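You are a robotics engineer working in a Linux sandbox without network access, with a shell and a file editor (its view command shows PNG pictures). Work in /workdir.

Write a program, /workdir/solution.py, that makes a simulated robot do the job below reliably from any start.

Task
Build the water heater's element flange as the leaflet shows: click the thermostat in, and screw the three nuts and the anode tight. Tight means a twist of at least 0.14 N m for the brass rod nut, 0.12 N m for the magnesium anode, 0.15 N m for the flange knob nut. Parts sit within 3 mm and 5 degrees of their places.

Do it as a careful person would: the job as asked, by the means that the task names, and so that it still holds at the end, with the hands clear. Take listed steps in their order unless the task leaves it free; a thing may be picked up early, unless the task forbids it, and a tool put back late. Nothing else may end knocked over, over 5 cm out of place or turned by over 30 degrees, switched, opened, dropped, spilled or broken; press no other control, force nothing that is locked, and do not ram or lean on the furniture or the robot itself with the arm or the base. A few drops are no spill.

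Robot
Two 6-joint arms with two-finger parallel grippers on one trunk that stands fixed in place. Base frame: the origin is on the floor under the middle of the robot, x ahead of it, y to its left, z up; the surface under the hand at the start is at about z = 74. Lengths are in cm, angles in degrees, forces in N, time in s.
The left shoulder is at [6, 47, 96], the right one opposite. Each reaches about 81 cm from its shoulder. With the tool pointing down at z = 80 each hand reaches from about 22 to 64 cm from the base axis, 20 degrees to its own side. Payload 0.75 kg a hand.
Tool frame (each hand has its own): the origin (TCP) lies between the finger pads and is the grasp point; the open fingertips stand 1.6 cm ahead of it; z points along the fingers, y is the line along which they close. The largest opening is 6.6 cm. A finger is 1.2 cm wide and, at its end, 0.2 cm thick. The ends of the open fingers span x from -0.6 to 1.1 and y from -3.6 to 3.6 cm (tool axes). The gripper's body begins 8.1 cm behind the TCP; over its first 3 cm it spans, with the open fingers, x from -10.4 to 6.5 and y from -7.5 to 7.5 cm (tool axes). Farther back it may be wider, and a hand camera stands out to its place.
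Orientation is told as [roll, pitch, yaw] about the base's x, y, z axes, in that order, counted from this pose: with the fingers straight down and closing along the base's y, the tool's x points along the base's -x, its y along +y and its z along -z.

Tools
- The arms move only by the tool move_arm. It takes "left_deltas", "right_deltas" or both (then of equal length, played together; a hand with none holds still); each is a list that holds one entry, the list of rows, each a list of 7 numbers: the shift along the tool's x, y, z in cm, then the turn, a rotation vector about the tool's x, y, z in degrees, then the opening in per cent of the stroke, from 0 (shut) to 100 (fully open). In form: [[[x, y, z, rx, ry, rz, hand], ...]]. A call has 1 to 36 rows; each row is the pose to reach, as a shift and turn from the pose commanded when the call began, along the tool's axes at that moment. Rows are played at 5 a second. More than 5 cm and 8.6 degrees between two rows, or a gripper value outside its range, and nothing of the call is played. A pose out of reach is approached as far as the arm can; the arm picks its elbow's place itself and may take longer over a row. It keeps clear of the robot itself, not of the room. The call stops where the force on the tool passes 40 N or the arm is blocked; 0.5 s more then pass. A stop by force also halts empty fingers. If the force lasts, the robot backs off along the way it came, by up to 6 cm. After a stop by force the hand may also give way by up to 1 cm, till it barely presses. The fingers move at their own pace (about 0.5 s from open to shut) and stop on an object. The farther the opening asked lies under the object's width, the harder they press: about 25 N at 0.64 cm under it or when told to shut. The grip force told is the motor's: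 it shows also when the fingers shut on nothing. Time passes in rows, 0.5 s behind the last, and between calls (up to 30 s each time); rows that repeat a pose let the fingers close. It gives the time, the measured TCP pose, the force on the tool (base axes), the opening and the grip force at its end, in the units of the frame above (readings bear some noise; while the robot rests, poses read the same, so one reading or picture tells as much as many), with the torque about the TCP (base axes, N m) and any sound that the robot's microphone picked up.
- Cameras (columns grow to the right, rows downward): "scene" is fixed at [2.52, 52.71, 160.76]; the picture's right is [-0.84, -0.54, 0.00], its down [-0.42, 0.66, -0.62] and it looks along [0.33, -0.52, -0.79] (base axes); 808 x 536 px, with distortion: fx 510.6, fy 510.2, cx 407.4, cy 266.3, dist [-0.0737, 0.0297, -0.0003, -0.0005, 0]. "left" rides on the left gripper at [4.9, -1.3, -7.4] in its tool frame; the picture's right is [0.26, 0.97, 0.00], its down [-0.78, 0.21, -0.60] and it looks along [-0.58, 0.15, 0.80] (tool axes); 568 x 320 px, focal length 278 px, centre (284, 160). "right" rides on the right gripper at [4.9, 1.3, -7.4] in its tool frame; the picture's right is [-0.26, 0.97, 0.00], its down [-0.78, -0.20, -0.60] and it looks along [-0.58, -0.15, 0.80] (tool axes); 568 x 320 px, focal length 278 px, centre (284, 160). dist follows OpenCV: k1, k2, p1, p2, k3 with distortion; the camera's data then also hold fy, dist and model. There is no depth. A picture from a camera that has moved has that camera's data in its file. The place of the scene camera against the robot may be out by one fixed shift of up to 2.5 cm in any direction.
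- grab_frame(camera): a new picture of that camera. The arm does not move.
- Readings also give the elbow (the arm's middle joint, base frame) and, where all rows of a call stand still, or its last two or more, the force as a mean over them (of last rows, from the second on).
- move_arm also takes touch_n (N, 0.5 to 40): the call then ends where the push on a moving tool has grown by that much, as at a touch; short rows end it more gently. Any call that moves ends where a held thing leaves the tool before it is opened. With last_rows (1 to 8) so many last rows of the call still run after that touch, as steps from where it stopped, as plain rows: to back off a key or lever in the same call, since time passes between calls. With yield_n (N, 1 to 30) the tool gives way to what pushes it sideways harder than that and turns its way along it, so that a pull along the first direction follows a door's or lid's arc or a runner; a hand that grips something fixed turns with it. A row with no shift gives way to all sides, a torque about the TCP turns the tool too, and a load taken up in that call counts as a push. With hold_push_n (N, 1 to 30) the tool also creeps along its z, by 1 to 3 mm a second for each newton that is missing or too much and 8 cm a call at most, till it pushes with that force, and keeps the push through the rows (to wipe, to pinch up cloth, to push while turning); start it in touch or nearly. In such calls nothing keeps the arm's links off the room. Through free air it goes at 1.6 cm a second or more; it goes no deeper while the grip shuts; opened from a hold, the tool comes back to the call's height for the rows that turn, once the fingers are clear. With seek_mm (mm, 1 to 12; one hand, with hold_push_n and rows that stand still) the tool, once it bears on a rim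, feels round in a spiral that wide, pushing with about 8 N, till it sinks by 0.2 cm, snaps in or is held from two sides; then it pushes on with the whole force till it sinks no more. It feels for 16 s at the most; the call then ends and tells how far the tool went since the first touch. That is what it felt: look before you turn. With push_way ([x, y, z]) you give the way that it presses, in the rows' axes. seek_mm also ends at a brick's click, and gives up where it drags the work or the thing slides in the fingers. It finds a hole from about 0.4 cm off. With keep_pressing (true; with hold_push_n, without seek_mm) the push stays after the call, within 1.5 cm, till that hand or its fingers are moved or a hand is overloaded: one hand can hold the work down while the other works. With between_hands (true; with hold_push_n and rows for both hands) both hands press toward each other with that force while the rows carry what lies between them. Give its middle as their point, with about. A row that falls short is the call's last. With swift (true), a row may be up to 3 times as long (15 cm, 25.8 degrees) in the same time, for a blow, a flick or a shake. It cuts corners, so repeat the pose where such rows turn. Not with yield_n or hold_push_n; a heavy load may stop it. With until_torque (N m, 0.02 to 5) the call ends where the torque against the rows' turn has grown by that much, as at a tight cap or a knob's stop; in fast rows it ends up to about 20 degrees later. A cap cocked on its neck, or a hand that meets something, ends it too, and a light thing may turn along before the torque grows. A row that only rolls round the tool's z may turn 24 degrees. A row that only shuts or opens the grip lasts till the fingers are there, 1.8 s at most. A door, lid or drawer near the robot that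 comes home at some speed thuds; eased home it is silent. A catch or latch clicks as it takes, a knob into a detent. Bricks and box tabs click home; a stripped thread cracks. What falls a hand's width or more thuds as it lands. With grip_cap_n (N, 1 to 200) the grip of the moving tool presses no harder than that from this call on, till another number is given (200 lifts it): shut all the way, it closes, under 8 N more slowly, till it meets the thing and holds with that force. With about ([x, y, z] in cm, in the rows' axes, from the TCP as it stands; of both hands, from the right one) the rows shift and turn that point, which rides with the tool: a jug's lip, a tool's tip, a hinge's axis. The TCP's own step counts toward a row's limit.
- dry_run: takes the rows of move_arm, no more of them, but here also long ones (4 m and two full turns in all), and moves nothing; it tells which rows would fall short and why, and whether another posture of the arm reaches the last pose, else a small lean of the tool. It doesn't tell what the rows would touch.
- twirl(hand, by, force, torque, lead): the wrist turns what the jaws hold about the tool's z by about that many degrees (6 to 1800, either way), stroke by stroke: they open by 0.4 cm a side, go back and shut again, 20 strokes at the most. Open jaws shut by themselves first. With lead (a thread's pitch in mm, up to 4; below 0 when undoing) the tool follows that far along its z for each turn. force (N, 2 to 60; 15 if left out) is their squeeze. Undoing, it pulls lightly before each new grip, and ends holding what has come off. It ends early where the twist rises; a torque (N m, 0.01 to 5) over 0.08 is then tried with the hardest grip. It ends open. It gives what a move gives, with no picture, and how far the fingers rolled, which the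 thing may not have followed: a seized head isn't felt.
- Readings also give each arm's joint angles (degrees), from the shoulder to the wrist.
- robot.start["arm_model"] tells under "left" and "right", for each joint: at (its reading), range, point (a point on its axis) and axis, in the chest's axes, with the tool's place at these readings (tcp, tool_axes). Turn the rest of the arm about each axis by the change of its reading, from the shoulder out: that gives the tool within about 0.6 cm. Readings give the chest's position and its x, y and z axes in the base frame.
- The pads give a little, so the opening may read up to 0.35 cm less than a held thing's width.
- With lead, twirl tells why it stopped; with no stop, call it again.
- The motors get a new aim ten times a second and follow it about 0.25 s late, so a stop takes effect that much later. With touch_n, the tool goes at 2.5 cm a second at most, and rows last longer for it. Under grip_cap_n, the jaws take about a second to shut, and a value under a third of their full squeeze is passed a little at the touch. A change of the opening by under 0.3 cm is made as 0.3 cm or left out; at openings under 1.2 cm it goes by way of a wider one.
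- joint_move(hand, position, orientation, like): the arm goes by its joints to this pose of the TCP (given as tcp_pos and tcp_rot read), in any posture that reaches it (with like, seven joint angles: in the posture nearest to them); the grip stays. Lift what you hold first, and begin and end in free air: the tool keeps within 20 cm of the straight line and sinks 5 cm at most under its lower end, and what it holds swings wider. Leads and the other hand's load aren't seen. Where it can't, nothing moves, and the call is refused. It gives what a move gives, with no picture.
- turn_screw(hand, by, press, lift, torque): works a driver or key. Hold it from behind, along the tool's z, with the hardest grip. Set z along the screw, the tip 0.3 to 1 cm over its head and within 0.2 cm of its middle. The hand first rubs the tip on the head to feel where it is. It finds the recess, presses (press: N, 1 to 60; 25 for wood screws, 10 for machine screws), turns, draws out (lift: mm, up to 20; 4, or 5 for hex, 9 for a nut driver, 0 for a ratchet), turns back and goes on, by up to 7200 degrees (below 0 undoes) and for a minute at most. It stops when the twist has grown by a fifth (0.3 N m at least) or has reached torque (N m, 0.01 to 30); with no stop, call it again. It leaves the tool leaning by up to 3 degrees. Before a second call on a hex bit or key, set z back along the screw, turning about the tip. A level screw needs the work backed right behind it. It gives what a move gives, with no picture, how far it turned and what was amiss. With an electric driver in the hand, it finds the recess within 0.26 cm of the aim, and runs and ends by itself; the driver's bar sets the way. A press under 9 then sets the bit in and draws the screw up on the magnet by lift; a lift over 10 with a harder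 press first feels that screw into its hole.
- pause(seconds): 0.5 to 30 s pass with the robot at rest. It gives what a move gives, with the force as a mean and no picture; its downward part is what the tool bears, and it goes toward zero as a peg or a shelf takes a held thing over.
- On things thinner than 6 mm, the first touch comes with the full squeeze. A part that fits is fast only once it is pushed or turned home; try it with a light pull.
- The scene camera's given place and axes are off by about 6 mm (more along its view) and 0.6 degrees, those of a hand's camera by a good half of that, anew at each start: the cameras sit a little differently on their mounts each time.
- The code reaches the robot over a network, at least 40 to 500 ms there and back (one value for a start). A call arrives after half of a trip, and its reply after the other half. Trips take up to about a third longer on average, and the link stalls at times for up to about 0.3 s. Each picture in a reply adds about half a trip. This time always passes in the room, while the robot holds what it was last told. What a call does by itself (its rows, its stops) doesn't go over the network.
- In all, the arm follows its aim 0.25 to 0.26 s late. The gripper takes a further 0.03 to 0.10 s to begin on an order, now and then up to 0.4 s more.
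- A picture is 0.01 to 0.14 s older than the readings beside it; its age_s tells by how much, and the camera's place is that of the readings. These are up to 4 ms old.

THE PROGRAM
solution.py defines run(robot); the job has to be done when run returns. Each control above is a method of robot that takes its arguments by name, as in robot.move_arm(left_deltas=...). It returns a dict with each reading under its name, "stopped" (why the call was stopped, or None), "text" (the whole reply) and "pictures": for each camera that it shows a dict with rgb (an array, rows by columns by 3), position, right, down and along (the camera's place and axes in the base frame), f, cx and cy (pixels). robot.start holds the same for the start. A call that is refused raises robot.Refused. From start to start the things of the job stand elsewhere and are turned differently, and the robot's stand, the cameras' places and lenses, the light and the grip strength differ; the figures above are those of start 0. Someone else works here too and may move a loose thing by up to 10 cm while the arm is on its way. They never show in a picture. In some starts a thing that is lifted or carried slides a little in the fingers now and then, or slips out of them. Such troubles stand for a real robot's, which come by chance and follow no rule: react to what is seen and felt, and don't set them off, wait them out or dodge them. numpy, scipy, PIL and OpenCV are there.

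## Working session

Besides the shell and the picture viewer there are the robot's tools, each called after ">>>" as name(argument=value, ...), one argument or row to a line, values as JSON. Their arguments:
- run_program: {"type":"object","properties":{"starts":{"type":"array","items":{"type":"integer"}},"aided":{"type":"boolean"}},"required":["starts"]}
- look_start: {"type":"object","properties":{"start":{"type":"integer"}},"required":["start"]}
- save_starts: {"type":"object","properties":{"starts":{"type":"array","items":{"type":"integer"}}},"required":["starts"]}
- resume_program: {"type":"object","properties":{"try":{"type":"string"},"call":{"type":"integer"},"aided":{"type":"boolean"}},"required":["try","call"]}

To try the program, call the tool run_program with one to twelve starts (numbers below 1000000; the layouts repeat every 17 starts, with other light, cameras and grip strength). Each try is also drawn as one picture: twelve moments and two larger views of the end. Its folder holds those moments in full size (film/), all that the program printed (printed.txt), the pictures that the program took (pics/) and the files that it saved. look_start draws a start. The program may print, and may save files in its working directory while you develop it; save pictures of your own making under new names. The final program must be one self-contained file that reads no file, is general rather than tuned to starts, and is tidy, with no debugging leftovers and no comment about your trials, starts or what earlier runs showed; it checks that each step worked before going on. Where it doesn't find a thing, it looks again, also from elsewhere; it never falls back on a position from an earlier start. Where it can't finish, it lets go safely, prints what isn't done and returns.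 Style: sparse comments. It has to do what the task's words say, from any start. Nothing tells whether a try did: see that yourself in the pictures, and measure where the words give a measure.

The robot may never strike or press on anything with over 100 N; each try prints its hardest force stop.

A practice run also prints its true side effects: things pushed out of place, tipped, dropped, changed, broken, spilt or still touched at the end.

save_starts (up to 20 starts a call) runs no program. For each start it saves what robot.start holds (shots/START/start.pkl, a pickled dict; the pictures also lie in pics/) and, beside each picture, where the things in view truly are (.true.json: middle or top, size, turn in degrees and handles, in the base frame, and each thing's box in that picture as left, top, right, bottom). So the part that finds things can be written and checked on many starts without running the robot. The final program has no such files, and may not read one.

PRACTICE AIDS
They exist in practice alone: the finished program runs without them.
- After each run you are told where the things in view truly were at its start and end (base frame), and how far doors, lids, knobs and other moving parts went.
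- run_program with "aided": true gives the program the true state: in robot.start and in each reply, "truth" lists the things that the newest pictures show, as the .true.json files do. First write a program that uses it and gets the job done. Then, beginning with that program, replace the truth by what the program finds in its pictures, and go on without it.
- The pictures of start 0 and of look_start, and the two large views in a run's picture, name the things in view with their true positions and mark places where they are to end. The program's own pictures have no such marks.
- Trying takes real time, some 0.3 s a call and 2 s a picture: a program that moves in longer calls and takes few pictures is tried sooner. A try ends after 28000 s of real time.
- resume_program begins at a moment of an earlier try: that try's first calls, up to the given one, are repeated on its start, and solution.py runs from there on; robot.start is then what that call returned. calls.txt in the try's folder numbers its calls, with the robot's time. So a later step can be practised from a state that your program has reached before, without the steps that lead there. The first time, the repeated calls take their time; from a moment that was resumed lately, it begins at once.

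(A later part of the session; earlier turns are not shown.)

```bash
cd /workdir; ls; cat build.sh; wc -l src/* x_*.py
```

```text
__pycache__
an1.py
an2.py
an3.py
an4.py
an5.py
an6.py
an7.py
an8.py
an9.py
build.sh
col0.py
dev.py
devl.py
exp1.py
geo.py
kin.py
lay.py
lib0.py
mont.py
off.py
pics
runs
shots
solution.py
src
start0
t1.py
t2.py
t3.py
t4.py
t5.py
t6.py
tmp
x_all.py
x_blk.py
x_body.py
x_geo.py
x_ins.py
x_nut.py
x_set.py
x_survey.py
x_tools.py
#!/bin/bash
# [CK=runs/.../ck_x.pkl] build.sh [extra files]: concatenates src/*.py (and the extras) to solution.py
cd /workdir; cat src/*.py "$@" > solution.py
if [ $# -gt 0 ]; then if [ -n "$CK" ]; then echo "STATE='$(base64 -w0 $CK)'" >> solution.py; else echo "STATE=None" >> solution.py; fi; fi
python -m py_compile solution.py && wc -l solution.py
   90 src/00_head.py
  212 src/10_arm.py
  279 src/20_fit.py
   71 src/25_hand.py
   94 src/30_parts.py
  196 src/40_cell.py
   82 src/50_grasp.py
  139 src/60_steps.py
   25 x_all.py
   30 x_blk.py
   16 x_body.py
   19 x_geo.py
   16 x_ins.py
   20 x_nut.py
   22 x_set.py
   18 x_survey.py
  100 x_tools.py
 1429 total
```

```bash
cd /workdir; cat src/00_head.py src/10_arm.py
```

```text
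"""Assembles the water heater's element flange in the order of its leaflet.

Lengths are in cm and angles in degrees. The arms are soft and their readings are
off by millimetres and degrees, so every part is steered by fitting its model to
the edges seen in the hand cameras.
"""
import itertools

import cv2
import numpy as np
from scipy.spatial import ConvexHull
from scipy.spatial.distance import cdist
from scipy.spatial.transform import Rotation

UP = np.array([0.0, 0.0, 1.0])
SIDES = ("left", "right")


def vec(*values):
    return np.array(values, float)


def unit(v):
    return v / np.maximum(np.linalg.norm(v, axis=-1, keepdims=True), 1e-9)


def turn(rotvec):
    return Rotation.from_rotvec(rotvec, degrees=True).as_matrix()


def rotvec(R):
    return Rotation.from_matrix(R).as_rotvec(degrees=True)


def rot_z(angle):
    c, s = np.cos(np.radians(angle)), np.sin(np.radians(angle))
    return np.array([[c, -s, 0], [s, c, 0], [0, 0, 1.0]])


def rot_y(angle):
    c, s = np.cos(np.radians(angle)), np.sin(np.radians(angle))
    return np.array([[c, 0, s], [0, 1.0, 0], [-s, 0, c]])


def wrap(angle, period=360.0):
    return (angle + period / 2) % period - period / 2


def bearing(v):
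    return np.degrees(np.arctan2(v[1], v[0]))


class Pose:
    def __init__(self, p=(0, 0, 0), R=None):
        self.p = np.array(p, float)
        self.R = np.eye(3) if R is None else np.array(R, float)

    def __matmul__(self, other):
        return Pose(self.p + self.R @ other.p, self.R @ other.R)

    def __call__(self, points):
        return np.asarray(points, float) @ self.R.T + self.p

    @property
    def inv(self):
        return Pose(-self.R.T @ self.p, self.R.T)

    @property
    def yaw(self):
        return bearing([self.R[0, 0] + self.R[1, 1], self.R[1, 0] - self.R[0, 1]])

    @property
    def lean(self):
        return np.degrees(np.arccos(np.clip(self.R[2, 2], -1, 1)))

    def shifted(self, d):
        return Pose(self.p + d, self.R)

    def turned(self, w, about=None):
        about, R = self.p if about is None else about, turn(w)
        return Pose(about + R @ (self.p - about), R @ self.R)

    def nudged(self, step):
        return Pose(self.p + step[:3], turn(step[3:]) @ self.R)

    def step_to(self, other):
        return np.r_[other.p - self.p, rotvec(other.R @ self.R.T)]

    def toward(self, other, share):
        return self.nudged(self.step_to(other) * share)


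# ---------------------------------------------------------------- the arms

DOWN = np.diag([-1.0, 1.0, -1.0])
UPPER_ARM, FOREARM, WRIST_TO_TCP = vec(5.955, 0, 30.0), 30.0, 19.97
JOINT_LOW, JOINT_HIGH = vec(-165, -95, 32, -160, 12, -165), vec(165, 66, 160, 160, 118, 165)
STIFFNESS = vec(1.0, 2.0, 2.0, 0.4, 0.6, 0.2)  # N m per degree
FULL_OPENING = 6.6


def tool_turn(heading, tilt):
    """Fingers tipped by tilt from straight down toward the heading, closing level."""
    return rot_z(heading) @ rot_y(-tilt) @ DOWN


class Trouble(Exception):
    """A step went wrong in a way that another attempt may mend."""


class Arm:
    """One arm in the frame of the work, with its errors, sag and friction learnt as it goes."""

    def __init__(self, robot, side):
        self.robot, self.side, self.sign = robot, side, -1 if side == "left" else 1
        self.shoulder = vec(*robot.start["chest position"]) + [6, -47 * self.sign, 0]
        self.base = Pose()
        # Joint offsets, then shift and turn of the stand, then of the camera on its mount.
        self.errors = np.zeros(18)
        self.doubt = np.diag(np.r_[1.5, 1, 1, 3.5, 1.5, 2.5, 3, 3, 1.5, 0.4, 0.4, 2, [0.06] * 3, [0.15] * 3] ** 2)
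        self.sag, self.friction = vec(0, 0.6, 0.4, 0, 0.1, 0), vec(0.2, 0.6, 0.6, 0.4, 0.4, 0.4)
        self.drag_doubt = np.tile(np.diag([0.3, 0.05]), (6, 1, 1))
        self.held, self.adrift = None, True
        self.grip, self.grip_cap = FULL_OPENING, 200
        self.read(robot.start)
        self.mount = self.told_mount = self.reading.inv @ camera_pose(robot.start["pictures"][side])
        self.aim, self.way, self.push, self.command = self.q, np.zeros(6), np.zeros(6), self.reading

    def read(self, reply):
        angles = Rotation.from_euler("xyz", reply[self.side + "_tcp_rot"], degrees=True)
        self.reading = Pose(reply[self.side + "_tcp_pos"], angles.as_matrix() @ DOWN)
        self.q = self.angles(self.reading.shifted(-self.shoulder))
        self.opening, self.reply = reply[self.side + "_opening"], reply
        self.twist, self.heard = reply[self.side + "_moment"][2], str(reply.get("heard", ""))

    def links(self, q):
        """Joint axes, elbow, wrist and tool pose, counted from the shoulder."""
        waist = rot_z(self.sign * q[0])
        elbow, forearm = waist @ rot_y(q[1]) @ UPPER_ARM, waist @ rot_y(q[1] + q[2])
        wrist, hand = elbow + FOREARM * forearm[:, 2], forearm @ rot_z(self.sign * q[3]) @ rot_y(q[4])
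        axes = [self.sign * UP, waist[:, 1], waist[:, 1], self.sign * forearm[:, 2], hand[:, 1], self.sign * hand[:, 2]]
        return axes, elbow, wrist, Pose(wrist + WRIST_TO_TCP * hand[:, 2], hand @ rot_z(self.sign * q[5]))

    def angles(self, pose):
        wrist, upper = pose.p - WRIST_TO_TCP * pose.R[:, 2], np.linalg.norm(UPPER_ARM)
        bend = np.arccos(np.clip((wrist @ wrist - upper ** 2 - FOREARM ** 2) / (2 * upper * FOREARM), -1, 1))
        fall = np.arctan2(np.hypot(*wrist[:2]), wrist[2]) - np.arctan2(FOREARM * np.sin(bend), upper + FOREARM * np.cos(bend))
        crank, waist = np.arctan2(UPPER_ARM[0], UPPER_ARM[2]), bearing(wrist)
        M = (rot_z(waist) @ rot_y(np.degrees(fall + bend))).T @ pose.R
        return vec(self.sign * waist, np.degrees(fall - crank), np.degrees(bend + crank), self.sign * bearing(M[:, 2]),
                   np.degrees(np.arccos(np.clip(M[2, 2], -1, 1))), self.sign * bearing([-M[2, 0], M[2, 1]]))

    def calibrate(self, errors):
        self.errors = errors
        self.stand = self.base.inv @ Pose(self.shoulder + errors[6:9], turn(errors[9:12]))
        self.eye = self.mount @ Pose(errors[12:15], turn(errors[15:]))

    def tool_at(self, q):
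        return self.stand @ self.links(q + self.errors[:6])[3]

    @property
    def tool(self):
        return self.tool_at(self.q)

    pose, chain = tool, []  # so that a held part can ride on the arm like on a node

    def solve(self, pose):
        return self.angles(self.stand.inv @ pose) - self.errors[:6]

    def slack(self, q):
        """Degrees by which the joints keep off their limits and off full stretch."""
        return np.minimum(np.asarray(q) - JOINT_LOW, JOINT_HIGH - np.asarray(q)).min()

    def line(self, start, end, about=None):
        """Joint path along a straight line, or on an arc that keeps the point about on one."""
        step = start.step_to(end)
        n = int(max(1, np.linalg.norm(step[:3]) / 1.5, np.linalg.norm(step[3:]) / 4))
        pivot = Pose() if about is None else Pose(start.inv(about))
        return [self.solve((start @ pivot).toward(end @ pivot, k / n) @ pivot.inv) for k in range(1, n + 1)]

    def lean_for(self, force, at=None, twist=0.0):
        """Joint offsets under which the tool presses with a force at a point and twists about the vertical."""
        axes, elbow, wrist, tool = self.links(self.aim)
        point, force = tool.p if at is None else self.stand.inv(at), self.stand.R.T @ force
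        pivots = [np.zeros(3), np.zeros(3), elbow, wrist, wrist, wrist]
        return vec(*[a @ (np.cross(point - p, force) / 100 + twist * UP) for a, p in zip(axes, pivots)]) / STIFFNESS

    def lose_track(self):
        self.aim, self.way, self.push, self.adrift = self.q, np.zeros(6), np.zeros(6), True
        self.command = self.links(self.q - self.sag)[3].shifted(self.shoulder)

    def anchor(self):
        """Gives the arm a known command; a stop leaves it with an unknown one."""
        self.aim, self.way, self.push = self.q, np.zeros(6), np.zeros(6)
        pose = self.links(self.q - self.sag)[3].shifted(self.shoulder)
        angles = Rotation.from_matrix(pose.R @ DOWN).as_euler("xyz", degrees=True)
        try:
            self.read(self.robot.joint_move(hand=self.side, position=pose.p.tolist(), orientation=angles.tolist()))
        except self.robot.Refused:
            pass
        self.command, self.adrift = pose, False

    def play(self, path, pace=2.5, grip=None, push=None, rest=1, free=True, lead=1, **options):
        """Runs through joint positions at pace cm a row, leading each joint by its sag and friction."""
        if self.adrift and free:
            self.anchor()
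        stations, since = [], self.aim
        for q in path:
            step = self.links(since)[3].step_to(self.links(q)[3])
            length = max(np.linalg.norm(step[:3]), np.linalg.norm(step[3:]) / 2.2, np.abs(q - since).max() / 3)
            n = int(np.ceil(max(length / pace, 1e-3)))
            stations += [since + (q - since) * k / n for k in range(1, n + 1)]
            since = q
        self.grip = self.grip if grip is None else float(np.clip(grip, 0, FULL_OPENING))
        push = np.zeros(6) if push is None else push
        ramp = int(np.abs(push - self.push).max() / 0.8)
        stations += [since] * max(ramp - len(stations), not stations)
        leans = np.linspace(self.push, push, len(stations) + 1)[1:]
        commands, run = [], np.zeros(6)
        for q, lean in zip(stations, leans):
            move = q - self.aim
            run = np.where(move * run < 0, 0, run) + move
            self.aim, self.way = q, np.clip(self.way + move / 0.04, -1, 1)
            commands.append(self.links(q - self.sag + lead * self.way * self.friction + lean)[3].shifted(self.shoulder))
        self.push = push
        self.send(commands + commands[-1:] * rest, options)
        if free and not push.any():
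            self.learn_drag(np.abs(run) > 1.0)

    def send(self, commands, options):
        poses = []
        for before, pose in zip([self.command] + commands, commands):
            step = before.step_to(pose)
            n = int(max(np.linalg.norm(step[:3]) / 4.8, np.linalg.norm(step[3:]) / 8.4)) + 1
            poses += [before.toward(pose, k / n) for k in range(1, n + 1)]
        for first in range(0, len(poses), 36):
            steps = [self.command.inv @ pose for pose in poses[first:first + 36]]
            rows = [np.r_[s.p, rotvec(s.R), 100 * self.grip / FULL_OPENING].round(4).tolist() for s in steps]
            reply = self.robot.move_arm(**{self.side + "_deltas": [rows]}, **options)
            self.read(reply)
            self.command = poses[first + len(rows) - 1]
            if reply["stopped"]:
                self.lose_track()
                raise Trouble(f"the {self.side} arm stopped: {reply['stopped']}")

    def learn_drag(self, moved):
        """A Kalman step on each moved joint's sag and friction."""
        miss = self.q - self.aim
        for j in np.flatnonzero(moved & (np.abs(miss) < 4)):
            P, h = self.drag_doubt[j] + np.diag([0.01, 0.001]), vec(1, -self.way[j])
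            gain = P @ h / (h @ P @ h + (0.3 if j in (3, 5) else 0.03))
            self.sag[j] += gain[0] * miss[j]
            self.friction[j] = np.clip(self.friction[j] + gain[1] * miss[j], 0.05, 1.3)
            self.drag_doubt[j] = P - np.outer(gain, h @ P)

    def glide(self, pose, **options):
        self.play(self.line(self.tool_at(self.aim), pose), **options)

    def slide(self, *offsets, rest=1, **options):
        """Shifts the command through offsets; the robot plays pure shifts more exactly than turns."""
        self.aim = self.solve(self.tool_at(self.aim).shifted(offsets[-1]))
        self.send([self.command.shifted(self.stand.R.T @ d) for d in offsets + offsets[-1:] * rest], options)

    def come_down(self, pose):
        """The last short way down, less what the arm is off by so far."""
        miss = self.tool_at(self.aim).step_to(self.tool)
        self.glide(pose.nudged(-0.7 * miss), pace=0.35)
        high = self.tool.p[2] - pose.p[2]
        if high > 0.2:
            self.slide(-min(high, 0.5) * UP)

    def relax(self):
        """Takes back what the command lies beyond the tool, so that the fingers bear on nothing."""
        self.play([self.q], free=False, lead=0)

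    def settle(self, pose, tolerance=0.04, point=(0, 0, 0), tries=5, sway=0.5):
        """Comes down on a pose again and again, always by the same way, so that friction repeats itself."""
        goal, aside = pose(point), sway * unit(np.cross(UP, pose.p - self.stand.p))
        if np.abs(self.tool.step_to(pose)[3:]).max() > 0.6 or np.linalg.norm(self.tool(point) - goal) > 0.6:
            self.play([self.solve(pose.shifted(2 * UP)), self.solve(pose.shifted(0.3 * UP))], pace=1.2)
        for attempt in range(tries + 1):
            miss = self.tool(point) - goal
            if attempt == tries or attempt and np.linalg.norm(miss * [1, 1, 0.3]) < tolerance:
                return miss
            mend = -miss * (0.5, 1, 0.8, 0.6)[min(attempt, 3)]
            top = mend + 2.4 * UP + aside
            self.slide(top, top, mend + 1.4 * UP, mend + 0.6 * UP, mend + 0.2 * UP, mend)
            self.aim = self.solve(pose)

    def squeeze(self, opening, cap=None):
        """Opens or shuts the fingers while the arm stays as it is."""
        self.grip, options = float(np.clip(opening, 0, FULL_OPENING)), {}
        if cap not in (None, self.grip_cap):
            self.grip_cap = options["grip_cap_n"] = cap
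        self.slide(np.zeros(3), **options)

    def press(self, force, rows=5, **options):
        """Lets the robot push straight down with a force."""
        way = -(self.stand.R @ self.command.R)[2]
        still = [0, 0, 0, 0, 0, 0, 100 * self.grip / FULL_OPENING]
        self.read(self.robot.move_arm(**{self.side + "_deltas": [[still] * rows]}, hold_push_n=force, push_way=way.tolist(), **options))
        self.lose_track()
```

```bash
cd /workdir; cat src/20_fit.py src/25_hand.py
```

```text
# ---------------------------------------------------------------- fitting models to pictures

# Colour mixes that rise toward the inside of a thing; "any" takes every edge.
TONES = {"dark": (-0.33, -0.34, -0.33), "light": (0.33, 0.34, 0.33), "red": (0.9, -1.1, 0.0),
         "blue": (-0.7, -0.3, 1.25), "brass": (0.7, 0.5, -1.6), "any": None}


class Solid:
    """An upright cylinder (r), box (r a pair) or regular prism (sides) of a model."""

    def __init__(self, x, y, z0, z1, r, tone="any", rims="top bottom side", sides=0, phase=0.0, hole=False):
        self.centre, self.z0, self.z1, self.r = vec(x, y), z0, z1, r
        self.tone, self.rims, self.hole = tone, rims.split(), hole
        self.round = np.isscalar(r) and not sides
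        if np.isscalar(r):
            a = np.radians(phase) + np.arange(sides or 20) * 2 * np.pi / (sides or 20)
            self.corners = self.centre + r * np.c_[np.cos(a), np.sin(a)]
        else:
            self.corners = self.centre + vec(*r) * [(1, 1), (-1, 1), (-1, -1), (1, -1)]
        run = np.roll(self.corners, -1, 0) - self.corners
        self.normals = unit(np.c_[run[:, 1], -run[:, 0], 0 * run[:, 0]])
        reach = (self.normals[:, :2] * self.corners).sum(1)
        self.planes = np.r_[np.c_[self.normals, 0.03 - reach], [[0, 0, 1, 0.03 - z1], [0, 0, -1, z0 + 0.03]]]

    def outline(self, eye, gap):
        """Rows of point, tangent, outward direction and rim number of the outline seen from eye."""
        if self.round:
            n = int(np.clip(2 * np.pi * self.r / gap, 10, 120))
            a = np.arange(n) * 2 * np.pi / n
            out = np.c_[np.cos(a), np.sin(a), 0 * a]
            ring = self.centre + self.r * out[:, :2]
            to_eye = eye[:2] - self.centre
            half = np.arccos(min(1.0, self.r / max(np.linalg.norm(to_eye), 1e-6)))
            a = np.arctan2(to_eye[1], to_eye[0]) + vec(-half, half) if half else vec()
            post_out = np.c_[np.cos(a), np.sin(a), 0 * a]
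            posts = self.centre + self.r * post_out[:, :2]
        else:
            ring, out = [], []
            for a, b, normal in zip(self.corners, np.roll(self.corners, -1, 0), self.normals):
                n = max(1, int(np.linalg.norm(b - a) / gap))
                ring += list(a + (b - a) * (np.arange(n)[:, None] + 1) / (n + 1))
                out += [normal] * n
            ring, out = np.array(ring), np.array(out)
            facing = ((eye[:2] - self.corners) * self.normals[:, :2]).sum(1) > 0
            edge = facing != np.roll(facing, 1)
            posts, post_out = self.corners[edge], unit(self.normals + np.roll(self.normals, 1, 0))[edge]
        front = ((eye[:2] - ring) * out[:, :2]).sum(1) > 0
        along = np.cross(UP, out)
        parts = [np.zeros((0, 10))]
        for number, name, z, up in ((0, "top", self.z1, 1), (1, "bottom", self.z0, -1)):
            face_seen = (eye[2] - z) * up > 0
            if self.hole:
                use, outward = np.full(len(ring), face_seen), out
            else:
                use, outward = front != face_seen, out + up * UP
                if name == "top" and "face" in self.rims and face_seen:
                    use, outward = use | front, out
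            if name in self.rims:
                parts.append(np.c_[ring, np.full(len(ring), z), along, outward, np.full(len(ring), number)][use])
        if "side" in self.rims and not self.hole:
            n = max(1, int((self.z1 - self.z0) / gap))
            z = self.z0 + (self.z1 - self.z0) * (np.arange(n) + 1) / (n + 1)
            for post, outward in zip(posts, post_out):
                parts.append(np.c_[np.tile(post, (n, 1)), z, np.tile(np.r_[UP, outward, 2], (n, 1))])
        return np.concatenate(parts)


def crossed(planes, eye, points):
    """Which sight lines from eye to points pass through the convex body with these planes."""
    a = planes[:, :3] @ eye + planes[:, 3]
    slope = (points - eye) @ planes[:, :3].T
    t = -a / np.where(np.abs(slope) < 1e-9, 1e-9, slope)
    enter = np.where(slope <= -1e-9, t, 0).max(1)
    leave = np.where(slope > -1e-9, t, 1).min(1)
    return np.maximum(enter, 0) < np.minimum(leave, 1)


class Node:
    """A camera or thing whose pose is refined; with a parent it rides on that node."""

    def __init__(self, pose, sigma=None, parent=None, solids=(), screens=()):
        self.local, self.parent, self.solids = pose, parent, solids
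        self.prior = pose
        self.info = self.cov = None
        if sigma is not None:
            sigma = np.asarray(sigma, float)
            self.info = np.linalg.inv(sigma) if sigma.ndim == 2 else np.diag(sigma ** -2.0)
        self.screens = [s.planes for s in solids if not s.hole] + list(screens)

    @property
    def pose(self):
        return self.parent.pose @ self.local if self.parent else self.local

    @property
    def chain(self):
        return ([self] if self.info is not None else []) + (self.parent.chain if self.parent else [])

    def local_of(self, pose):
        return self.parent.pose.inv @ pose if self.parent else pose

    def nudge(self, step):
        self.local = self.local_of(self.pose.nudged(step))

    def strain(self):
        return (self.parent.pose @ self.prior if self.parent else self.prior).step_to(self.pose)


def camera_pose(picture):
    axes = np.c_[picture["right"], picture["down"], picture["along"]]
    return Pose(picture["position"], Rotation.from_matrix(axes).as_matrix())


class View:
    def __init__(self, picture, node):
        self.node, self.rgb, self.screens = node, np.asarray(picture["rgb"]), []
        self.focal = vec(picture["f"], picture.get("fy", picture["f"]))
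        self.middle = vec(picture["cx"], picture["cy"]) - 0.5
        self.dist = np.asarray(picture.get("dist", np.zeros(5)), float)
        self.size = vec(*self.rgb.shape[1::-1])
        smooth = cv2.GaussianBlur(self.rgb.astype(np.float32), (0, 0), 0.7)
        self.smooth = smooth * (130.0 / max(np.percentile(smooth[::4, ::4, 1], 70), 40.0))

    def project(self, points):
        c = self.node.pose.inv(points)
        u = c[..., :2] / np.maximum(c[..., 2:], 0.05)
        r2 = np.minimum((u ** 2).sum(-1, keepdims=True), 2.0)
        return u * (1 + self.dist[0] * r2 + self.dist[1] * r2 ** 2) * self.focal + self.middle

    def ray(self, pixels):
        u = d = (np.asarray(pixels, float) - self.middle) / self.focal
        for _ in range(5):
            r2 = (u ** 2).sum(-1, keepdims=True)
            u = d / (1 + self.dist[0] * r2 + self.dist[1] * r2 ** 2)
        return unit(np.concatenate([u, np.ones_like(u[..., :1])], -1)) @ self.node.pose.R.T

    def on_level(self, pixels, z):
        ray, eye = self.ray(pixels), self.node.pose.p
        return eye + ray * (z - eye[2]) / np.minimum(ray[..., 2:], -0.02)

    def sample(self, pixels, image=None):
        flat = pixels.reshape(len(pixels), -1, 2).astype(np.float32)
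        values = cv2.remap(self.smooth if image is None else image, flat, None, cv2.INTER_LINEAR,
                           borderMode=cv2.BORDER_REPLICATE)
        return values.reshape(pixels.shape[:-1] + values.shape[2:])

    def sees(self, points, nodes, border=4):
        pixels, pose = self.project(points), self.node.pose
        seen = ((pixels > border) & (pixels < self.size - 1 - border)).all(1) & (pose.inv(points)[:, 2] > 1)
        for node in nodes:
            if node.screens and seen.any():
                back = node.pose.inv
                eye, local = back(pose.p), back(points[seen])
                seen[seen] = ~np.any([crossed(planes, eye, local) for planes in node.screens], 0)
        return seen


class Edges:
    """The model edges that one view should show."""

    def __init__(self, view, things, screens, spacing=4.0):
        eye, rows = view.node.pose.p, [np.zeros((0, 13))]
        for i, thing in enumerate(things):
            pose = thing.pose
            local_eye = pose.inv(eye)
            for j, solid in enumerate(thing.solids):
                if solid.rims:
                    far = np.linalg.norm(local_eye - np.r_[solid.centre, np.clip(local_eye[2], solid.z0, solid.z1)])
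                    o = solid.outline(local_eye, max(far, 6.0) * spacing / view.focal[0])
                    labels = np.tile([i, j, list(TONES).index(solid.tone)], (len(o), 1))
                    rows.append(np.c_[pose(o[:, :3]), o[:, 3:6] @ pose.R.T, o[:, 6:9] @ pose.R.T, o[:, 9], labels])
        rows = np.concatenate(rows)
        rows = rows[view.sees(rows[:, :3], [*things, *screens, *view.screens])]
        self.view, self.things, self.points, self.outward = view, things, rows[:, :3], rows[:, 6:9]
        self.rim, self.thing, self.solid, self.tone = rows[:, 9:].T.astype(int)
        self.pixels = view.project(self.points)
        self.along = unit(view.project(self.points + 0.01 * rows[:, 3:6]) - self.pixels)
        normal = self.along[:, ::-1] * [1, -1]
        side = ((view.project(self.points + 0.01 * self.outward) - self.pixels) * normal).sum(1)
        self.normal = normal * np.where(side < 0, -1, 1)[:, None]

    def response(self, drop):
        """Edge strength from the fall in colour toward the outside, per sample and its tone."""
        strength = np.linalg.norm(drop, axis=-1) * 0.58
        for number, mix in enumerate(TONES.values()):
            if mix:
                strength[self.tone == number] = drop[self.tone == number] @ np.float32(mix)
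        return strength

    def match(self, reach):
        """Finds the best edge within reach pixels along each normal."""
        self.offset = self.strength = np.zeros(len(self.pixels))
        if not len(self.pixels):
            return self
        s = np.arange(-reach - 1.5, reach + 1.75, 0.5)
        line = self.pixels[:, None] + self.normal[:, None] * s[:, None]
        profile = sum(self.view.sample(line + self.along[:, None] * t) for t in (-1.3, 0, 1.3)) / 3
        r, s = self.response(profile[:, :-2] - profile[:, 2:]), s[1:-1]
        peak = (r[:, 1:-1] >= r[:, :-2]) & (r[:, 1:-1] > r[:, 2:]) & (r[:, 1:-1] > 0)
        value = np.where(peak, r[:, 1:-1] / (np.abs(r[:, 1:-1]) + 6) * np.exp(-(s[1:-1] / (reach + 0.5)) ** 2), 0)
        k, i = value.argmax(1) + 1, np.arange(len(r))
        a, b, c = r[i, k - 1], r[i, k], r[i, k + 1]
        self.offset = s[k] + 0.5 * np.clip(0.5 * (c - a) / np.maximum(2 * b - a - c, 1e-6), -0.5, 0.5)
        self.strength = np.where(value.max(1) > 0, b * b / (b * b + 16), 0)
        return self

    def jacobian(self, nodes):
        """How each sample moves along its normal with the shift and turn of each node."""
        grad = np.stack([((self.view.project(self.points + 0.002 * e) - self.pixels) * self.normal).sum(1) / 0.002
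                         for e in np.eye(3)], 1)
        J = np.zeros((len(grad), 6 * len(nodes)))
        for k, node in enumerate(nodes):
            sign = vec(*[node in thing.chain for thing in self.things])[self.thing] - (node in self.view.node.chain)
            lever = np.radians(np.cross(self.points - node.pose.p, grad))
            J[:, 6 * k:6 * k + 6] = np.c_[grad, lever] * sign[:, None]
        return J

    def support(self, *things):
        """Count and share of the things' samples that lie on an edge."""
        mine = np.isin(self.thing, [self.things.index(thing) for thing in things])
        hits = (self.strength * (np.abs(self.offset) < 1.1))[mine].sum()
        return hits, hits / max(mine.sum(), 1)

    def best_shift(self, reach, rolls=(0,), mask=None):
        """The shift and roll of the samples in the picture that puts most of them on edges."""
        view, use = self.view, np.ones(len(self.pixels), bool) if mask is None else mask
        if use.sum() < 6:
            return np.zeros(2), 0.0, 0.0
        soft = cv2.GaussianBlur(view.smooth, (0, 0), 1.0)
        gx, gy = cv2.Sobel(soft, -1, 1, 0, scale=0.125), cv2.Sobel(soft, -1, 0, 1, scale=0.125)
        steps = np.arange(-reach, reach + 0.1, 2.0 if reach > 14 else 1.0)
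        shifts = np.stack(np.meshgrid(steps, steps), -1).reshape(-1, 2)
        centre, best = self.pixels[use].mean(0), (-1.0, None, None)
        for roll in rolls:
            spin = rot_z(roll)[:2, :2]
            at = ((self.pixels - centre) @ spin.T + centre)[:, None] + shifts
            normal = (self.normal @ spin.T).astype(np.float32)[:, None, None]
            dx, dy = view.sample(at, gx), view.sample(at, gy)
            r = self.response(-dx * normal[..., 0] - dy * normal[..., 1])
            r = np.maximum(r - 0.6 * np.linalg.norm(dx * normal[..., 1] - dy * normal[..., 0], axis=-1), 0)
            score = (r / (r + 3))[use].mean(0) * (1 - 0.15 * (shifts ** 2).sum(1) / reach ** 2)
            if score.max() > best[0]:
                best = (score.max(), shifts[score.argmax()], roll)
        return best[1], best[2], best[0]


def swing_camera(view, things, screens, reach, rolls=(0,)):
    """Turns the camera so that the things' outlines fall roughly on their edges."""
    edges = Edges(view, things, screens, 7.0)
    shift, roll, score = edges.best_shift(reach, rolls)
    if score:
        centre = edges.pixels.mean(0)
        goal = (edges.pixels - centre) @ rot_z(roll)[:2, :2].T + centre + shift
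        swing = Rotation.align_vectors(view.ray(edges.pixels), view.ray(goal))[0]
        view.node.nudge(np.r_[0, 0, 0, swing.as_rotvec(degrees=True)])
    return score


def refine(views, things, screens=(), reaches=(6, 4, 3, 2, 2)):
    """Moves all free nodes till the outlines lie on the pictures' edges; gives the last matches."""
    nodes = list(dict.fromkeys(n for owner in [v.node for v in views] + list(things) for n in owner.chain))
    for reach in reaches:
        found = [Edges(view, things, screens).match(reach) for view in views]
        J = np.concatenate([e.jacobian(nodes) for e in found])
        offset, strength = np.concatenate([e.offset for e in found]), np.concatenate([e.strength for e in found])
        prior = np.zeros((J.shape[1],) * 2)
        for k, node in enumerate(nodes):
            prior[6 * k:6 * k + 6, 6 * k:6 * k + 6] = node.info
        pull, step = prior @ np.concatenate([node.strain() for node in nodes]), np.zeros(J.shape[1])
        for scale in vec(0.8, 0.5, 0.35, 0.25, 0.25) * reach:
            weight = 0.7 * strength / (1 + ((offset - J @ step) / scale) ** 2) ** 2
            H = J.T @ (J * weight[:, None]) + prior
            step = np.linalg.solve(H, J.T @ (weight * offset) - pull)
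        cov = np.linalg.inv(H)
        for k in sorted(range(len(nodes)), key=lambda k: -len(nodes[k].chain)):
            nodes[k].nudge(step[6 * k:6 * k + 6])
            nodes[k].cov = cov[6 * k:6 * k + 6, 6 * k:6 * k + 6]
    return [Edges(view, things, screens).match(2) for view in views]


# ---------------------------------------------------------------- the shape of the hand

# Cross sections of a finger in the tool frame: z, then its span in x and in y from the opening.
FINGER = np.array([(1.7, -0.2, 0.8, 0.0, 0.2), (-1.3, -1.25, 1.4, 0.25, 1.5), (-3.2, -1.9, 2.2, 0.4, 2.3),
                   (-5.6, -2.8, 2.9, 0.5, 2.7), (-8.0, -2.2, 2.2, 0.0, 2.7)])
BODY_BOXES = (((-2.2, 2.2), (-7.5, 7.5), (-10.6, -8.1)), ((-10.4, -2), (-2.2, 2.2), (-14.5, -9.3)),
              ((-3.5, 3), (-3.2, 3.2), (-24, -10)))


class FingerEdge:
    """A straight edge of a finger; it stands in for a solid when the camera is fitted to its hand."""
    tone, rims, hole, centre, z0, z1 = "dark", ["top"], True, vec(0, 0), 0, 0

    def __init__(self, a, b, outward):
        self.a, self.b, self.outward = a, b, outward

    def outline(self, eye, gap):
        n = int(np.linalg.norm(self.b - self.a) / gap)
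        points = self.a + (self.b - self.a) * np.linspace(0.15, 0.85, n)[:, None]
        return np.c_[points, np.tile(np.r_[unit(self.b - self.a), self.outward, 0], (n, 1))]


def finger_edges(opening):
    edges = []
    for flip in (vec(1, 1, 1), vec(1, -1, 1)):
        a, b = vec(-0.21, opening / 2 + 0.03, 1.625) * flip, vec(0.79, opening / 2 + 0.07, 1.71) * flip
        edges += [FingerEdge(a, b, UP), FingerEdge(a, a + vec(-1.05, 0.285, -3) * flip, vec(-1, -1, 0) * flip),
                  FingerEdge(b, b + vec(0.47, 1.19, -2.5) * flip, vec(1, 1, 0) * flip)]
    return edges


def finger_corners(sections, opening, side):
    return [(x, side * (opening / 2 + y), z) for z, x0, x1, y0, y1 in sections for x in (x0, x1) for y in (y0, y1)]


def hand_screens(opening):
    """Convex pieces of the hand that block a camera's sight."""
    pieces = [finger_corners(FINGER[k:k + 2], opening, side) for k in range(3) for side in (1, -1)]
    pieces += [list(itertools.product(*box)) for box in BODY_BOXES]
    return [np.unique(ConvexHull(p).equations.round(4), axis=0) - [0, 0, 0, 0.1] for p in pieces]


def hand_balls(opening, sign):
    """Balls (x, y, z, radius) that fill the hand, fine at the fingertips."""
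    balls = []
    for z in (1.6, 1.1, 0.6, 0.0, -0.7, -1.5, -2.4, -3.4, -4.5, -5.6, -7.0):
        x0, x1, y0, y1 = (np.interp(-z, -FINGER[:, 0], column) for column in FINGER.T[1:])
        r = (y1 - y0) / 2
        for x in np.linspace(x0 + 0.8 * r, x1 - 0.8 * r, 3 if z > -1 else 4):
            balls += [(x, side * (opening / 2 + y0 + r), z, r) for side in (1, -1)]
    balls += [(x, y, -9.3, 1.5) for x in (-1.0, 1.0) for y in np.linspace(-6.4, 6.4, 8)]
    balls += [(-2.3, y, -9.6, 1.3) for y in np.linspace(-4.4, 4.4, 6)]
    balls += [(x, y, z, 1.4) for x, z in ((-4.8, -12.3), (-7.4, -11.9), (-9.3, -11), (-9.7, -12.6), (-7.5, -13.4)) for y in (-0.9, 0.9)]
    balls += [(-0.3, 0, z, 3.2) for z in np.arange(-12, -23, -2.5)]
    return np.array(balls + [(5.8, 1.5 * sign, -8.6, 1.4), (3.6, 1.2 * sign, -9, 0.8)])


def fit_mount(arm, pictures):
    """Finds where the camera truly sits from the open fingers in its pictures."""
    camera = Node(arm.mount, [0.3, 0.3, 0.6, 0.3, 0.3, 0.3])
    views = [View(picture, camera) for picture in pictures]
    for view in views:
        view.smooth = np.clip(view.smooth, 30, 70) * 2
    hand = Node(Pose(), solids=finger_edges(arm.opening))
    found = refine(views, [hand], reaches=(22, 16, 10, 6, 4, 3, 2))
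    if np.mean([edges.support(hand)[1] for edges in found]) > 0.5:
        arm.mount = camera.pose
    else:
        arm.doubt[12:15, 12:15] = np.eye(3) * 0.4 ** 2
```

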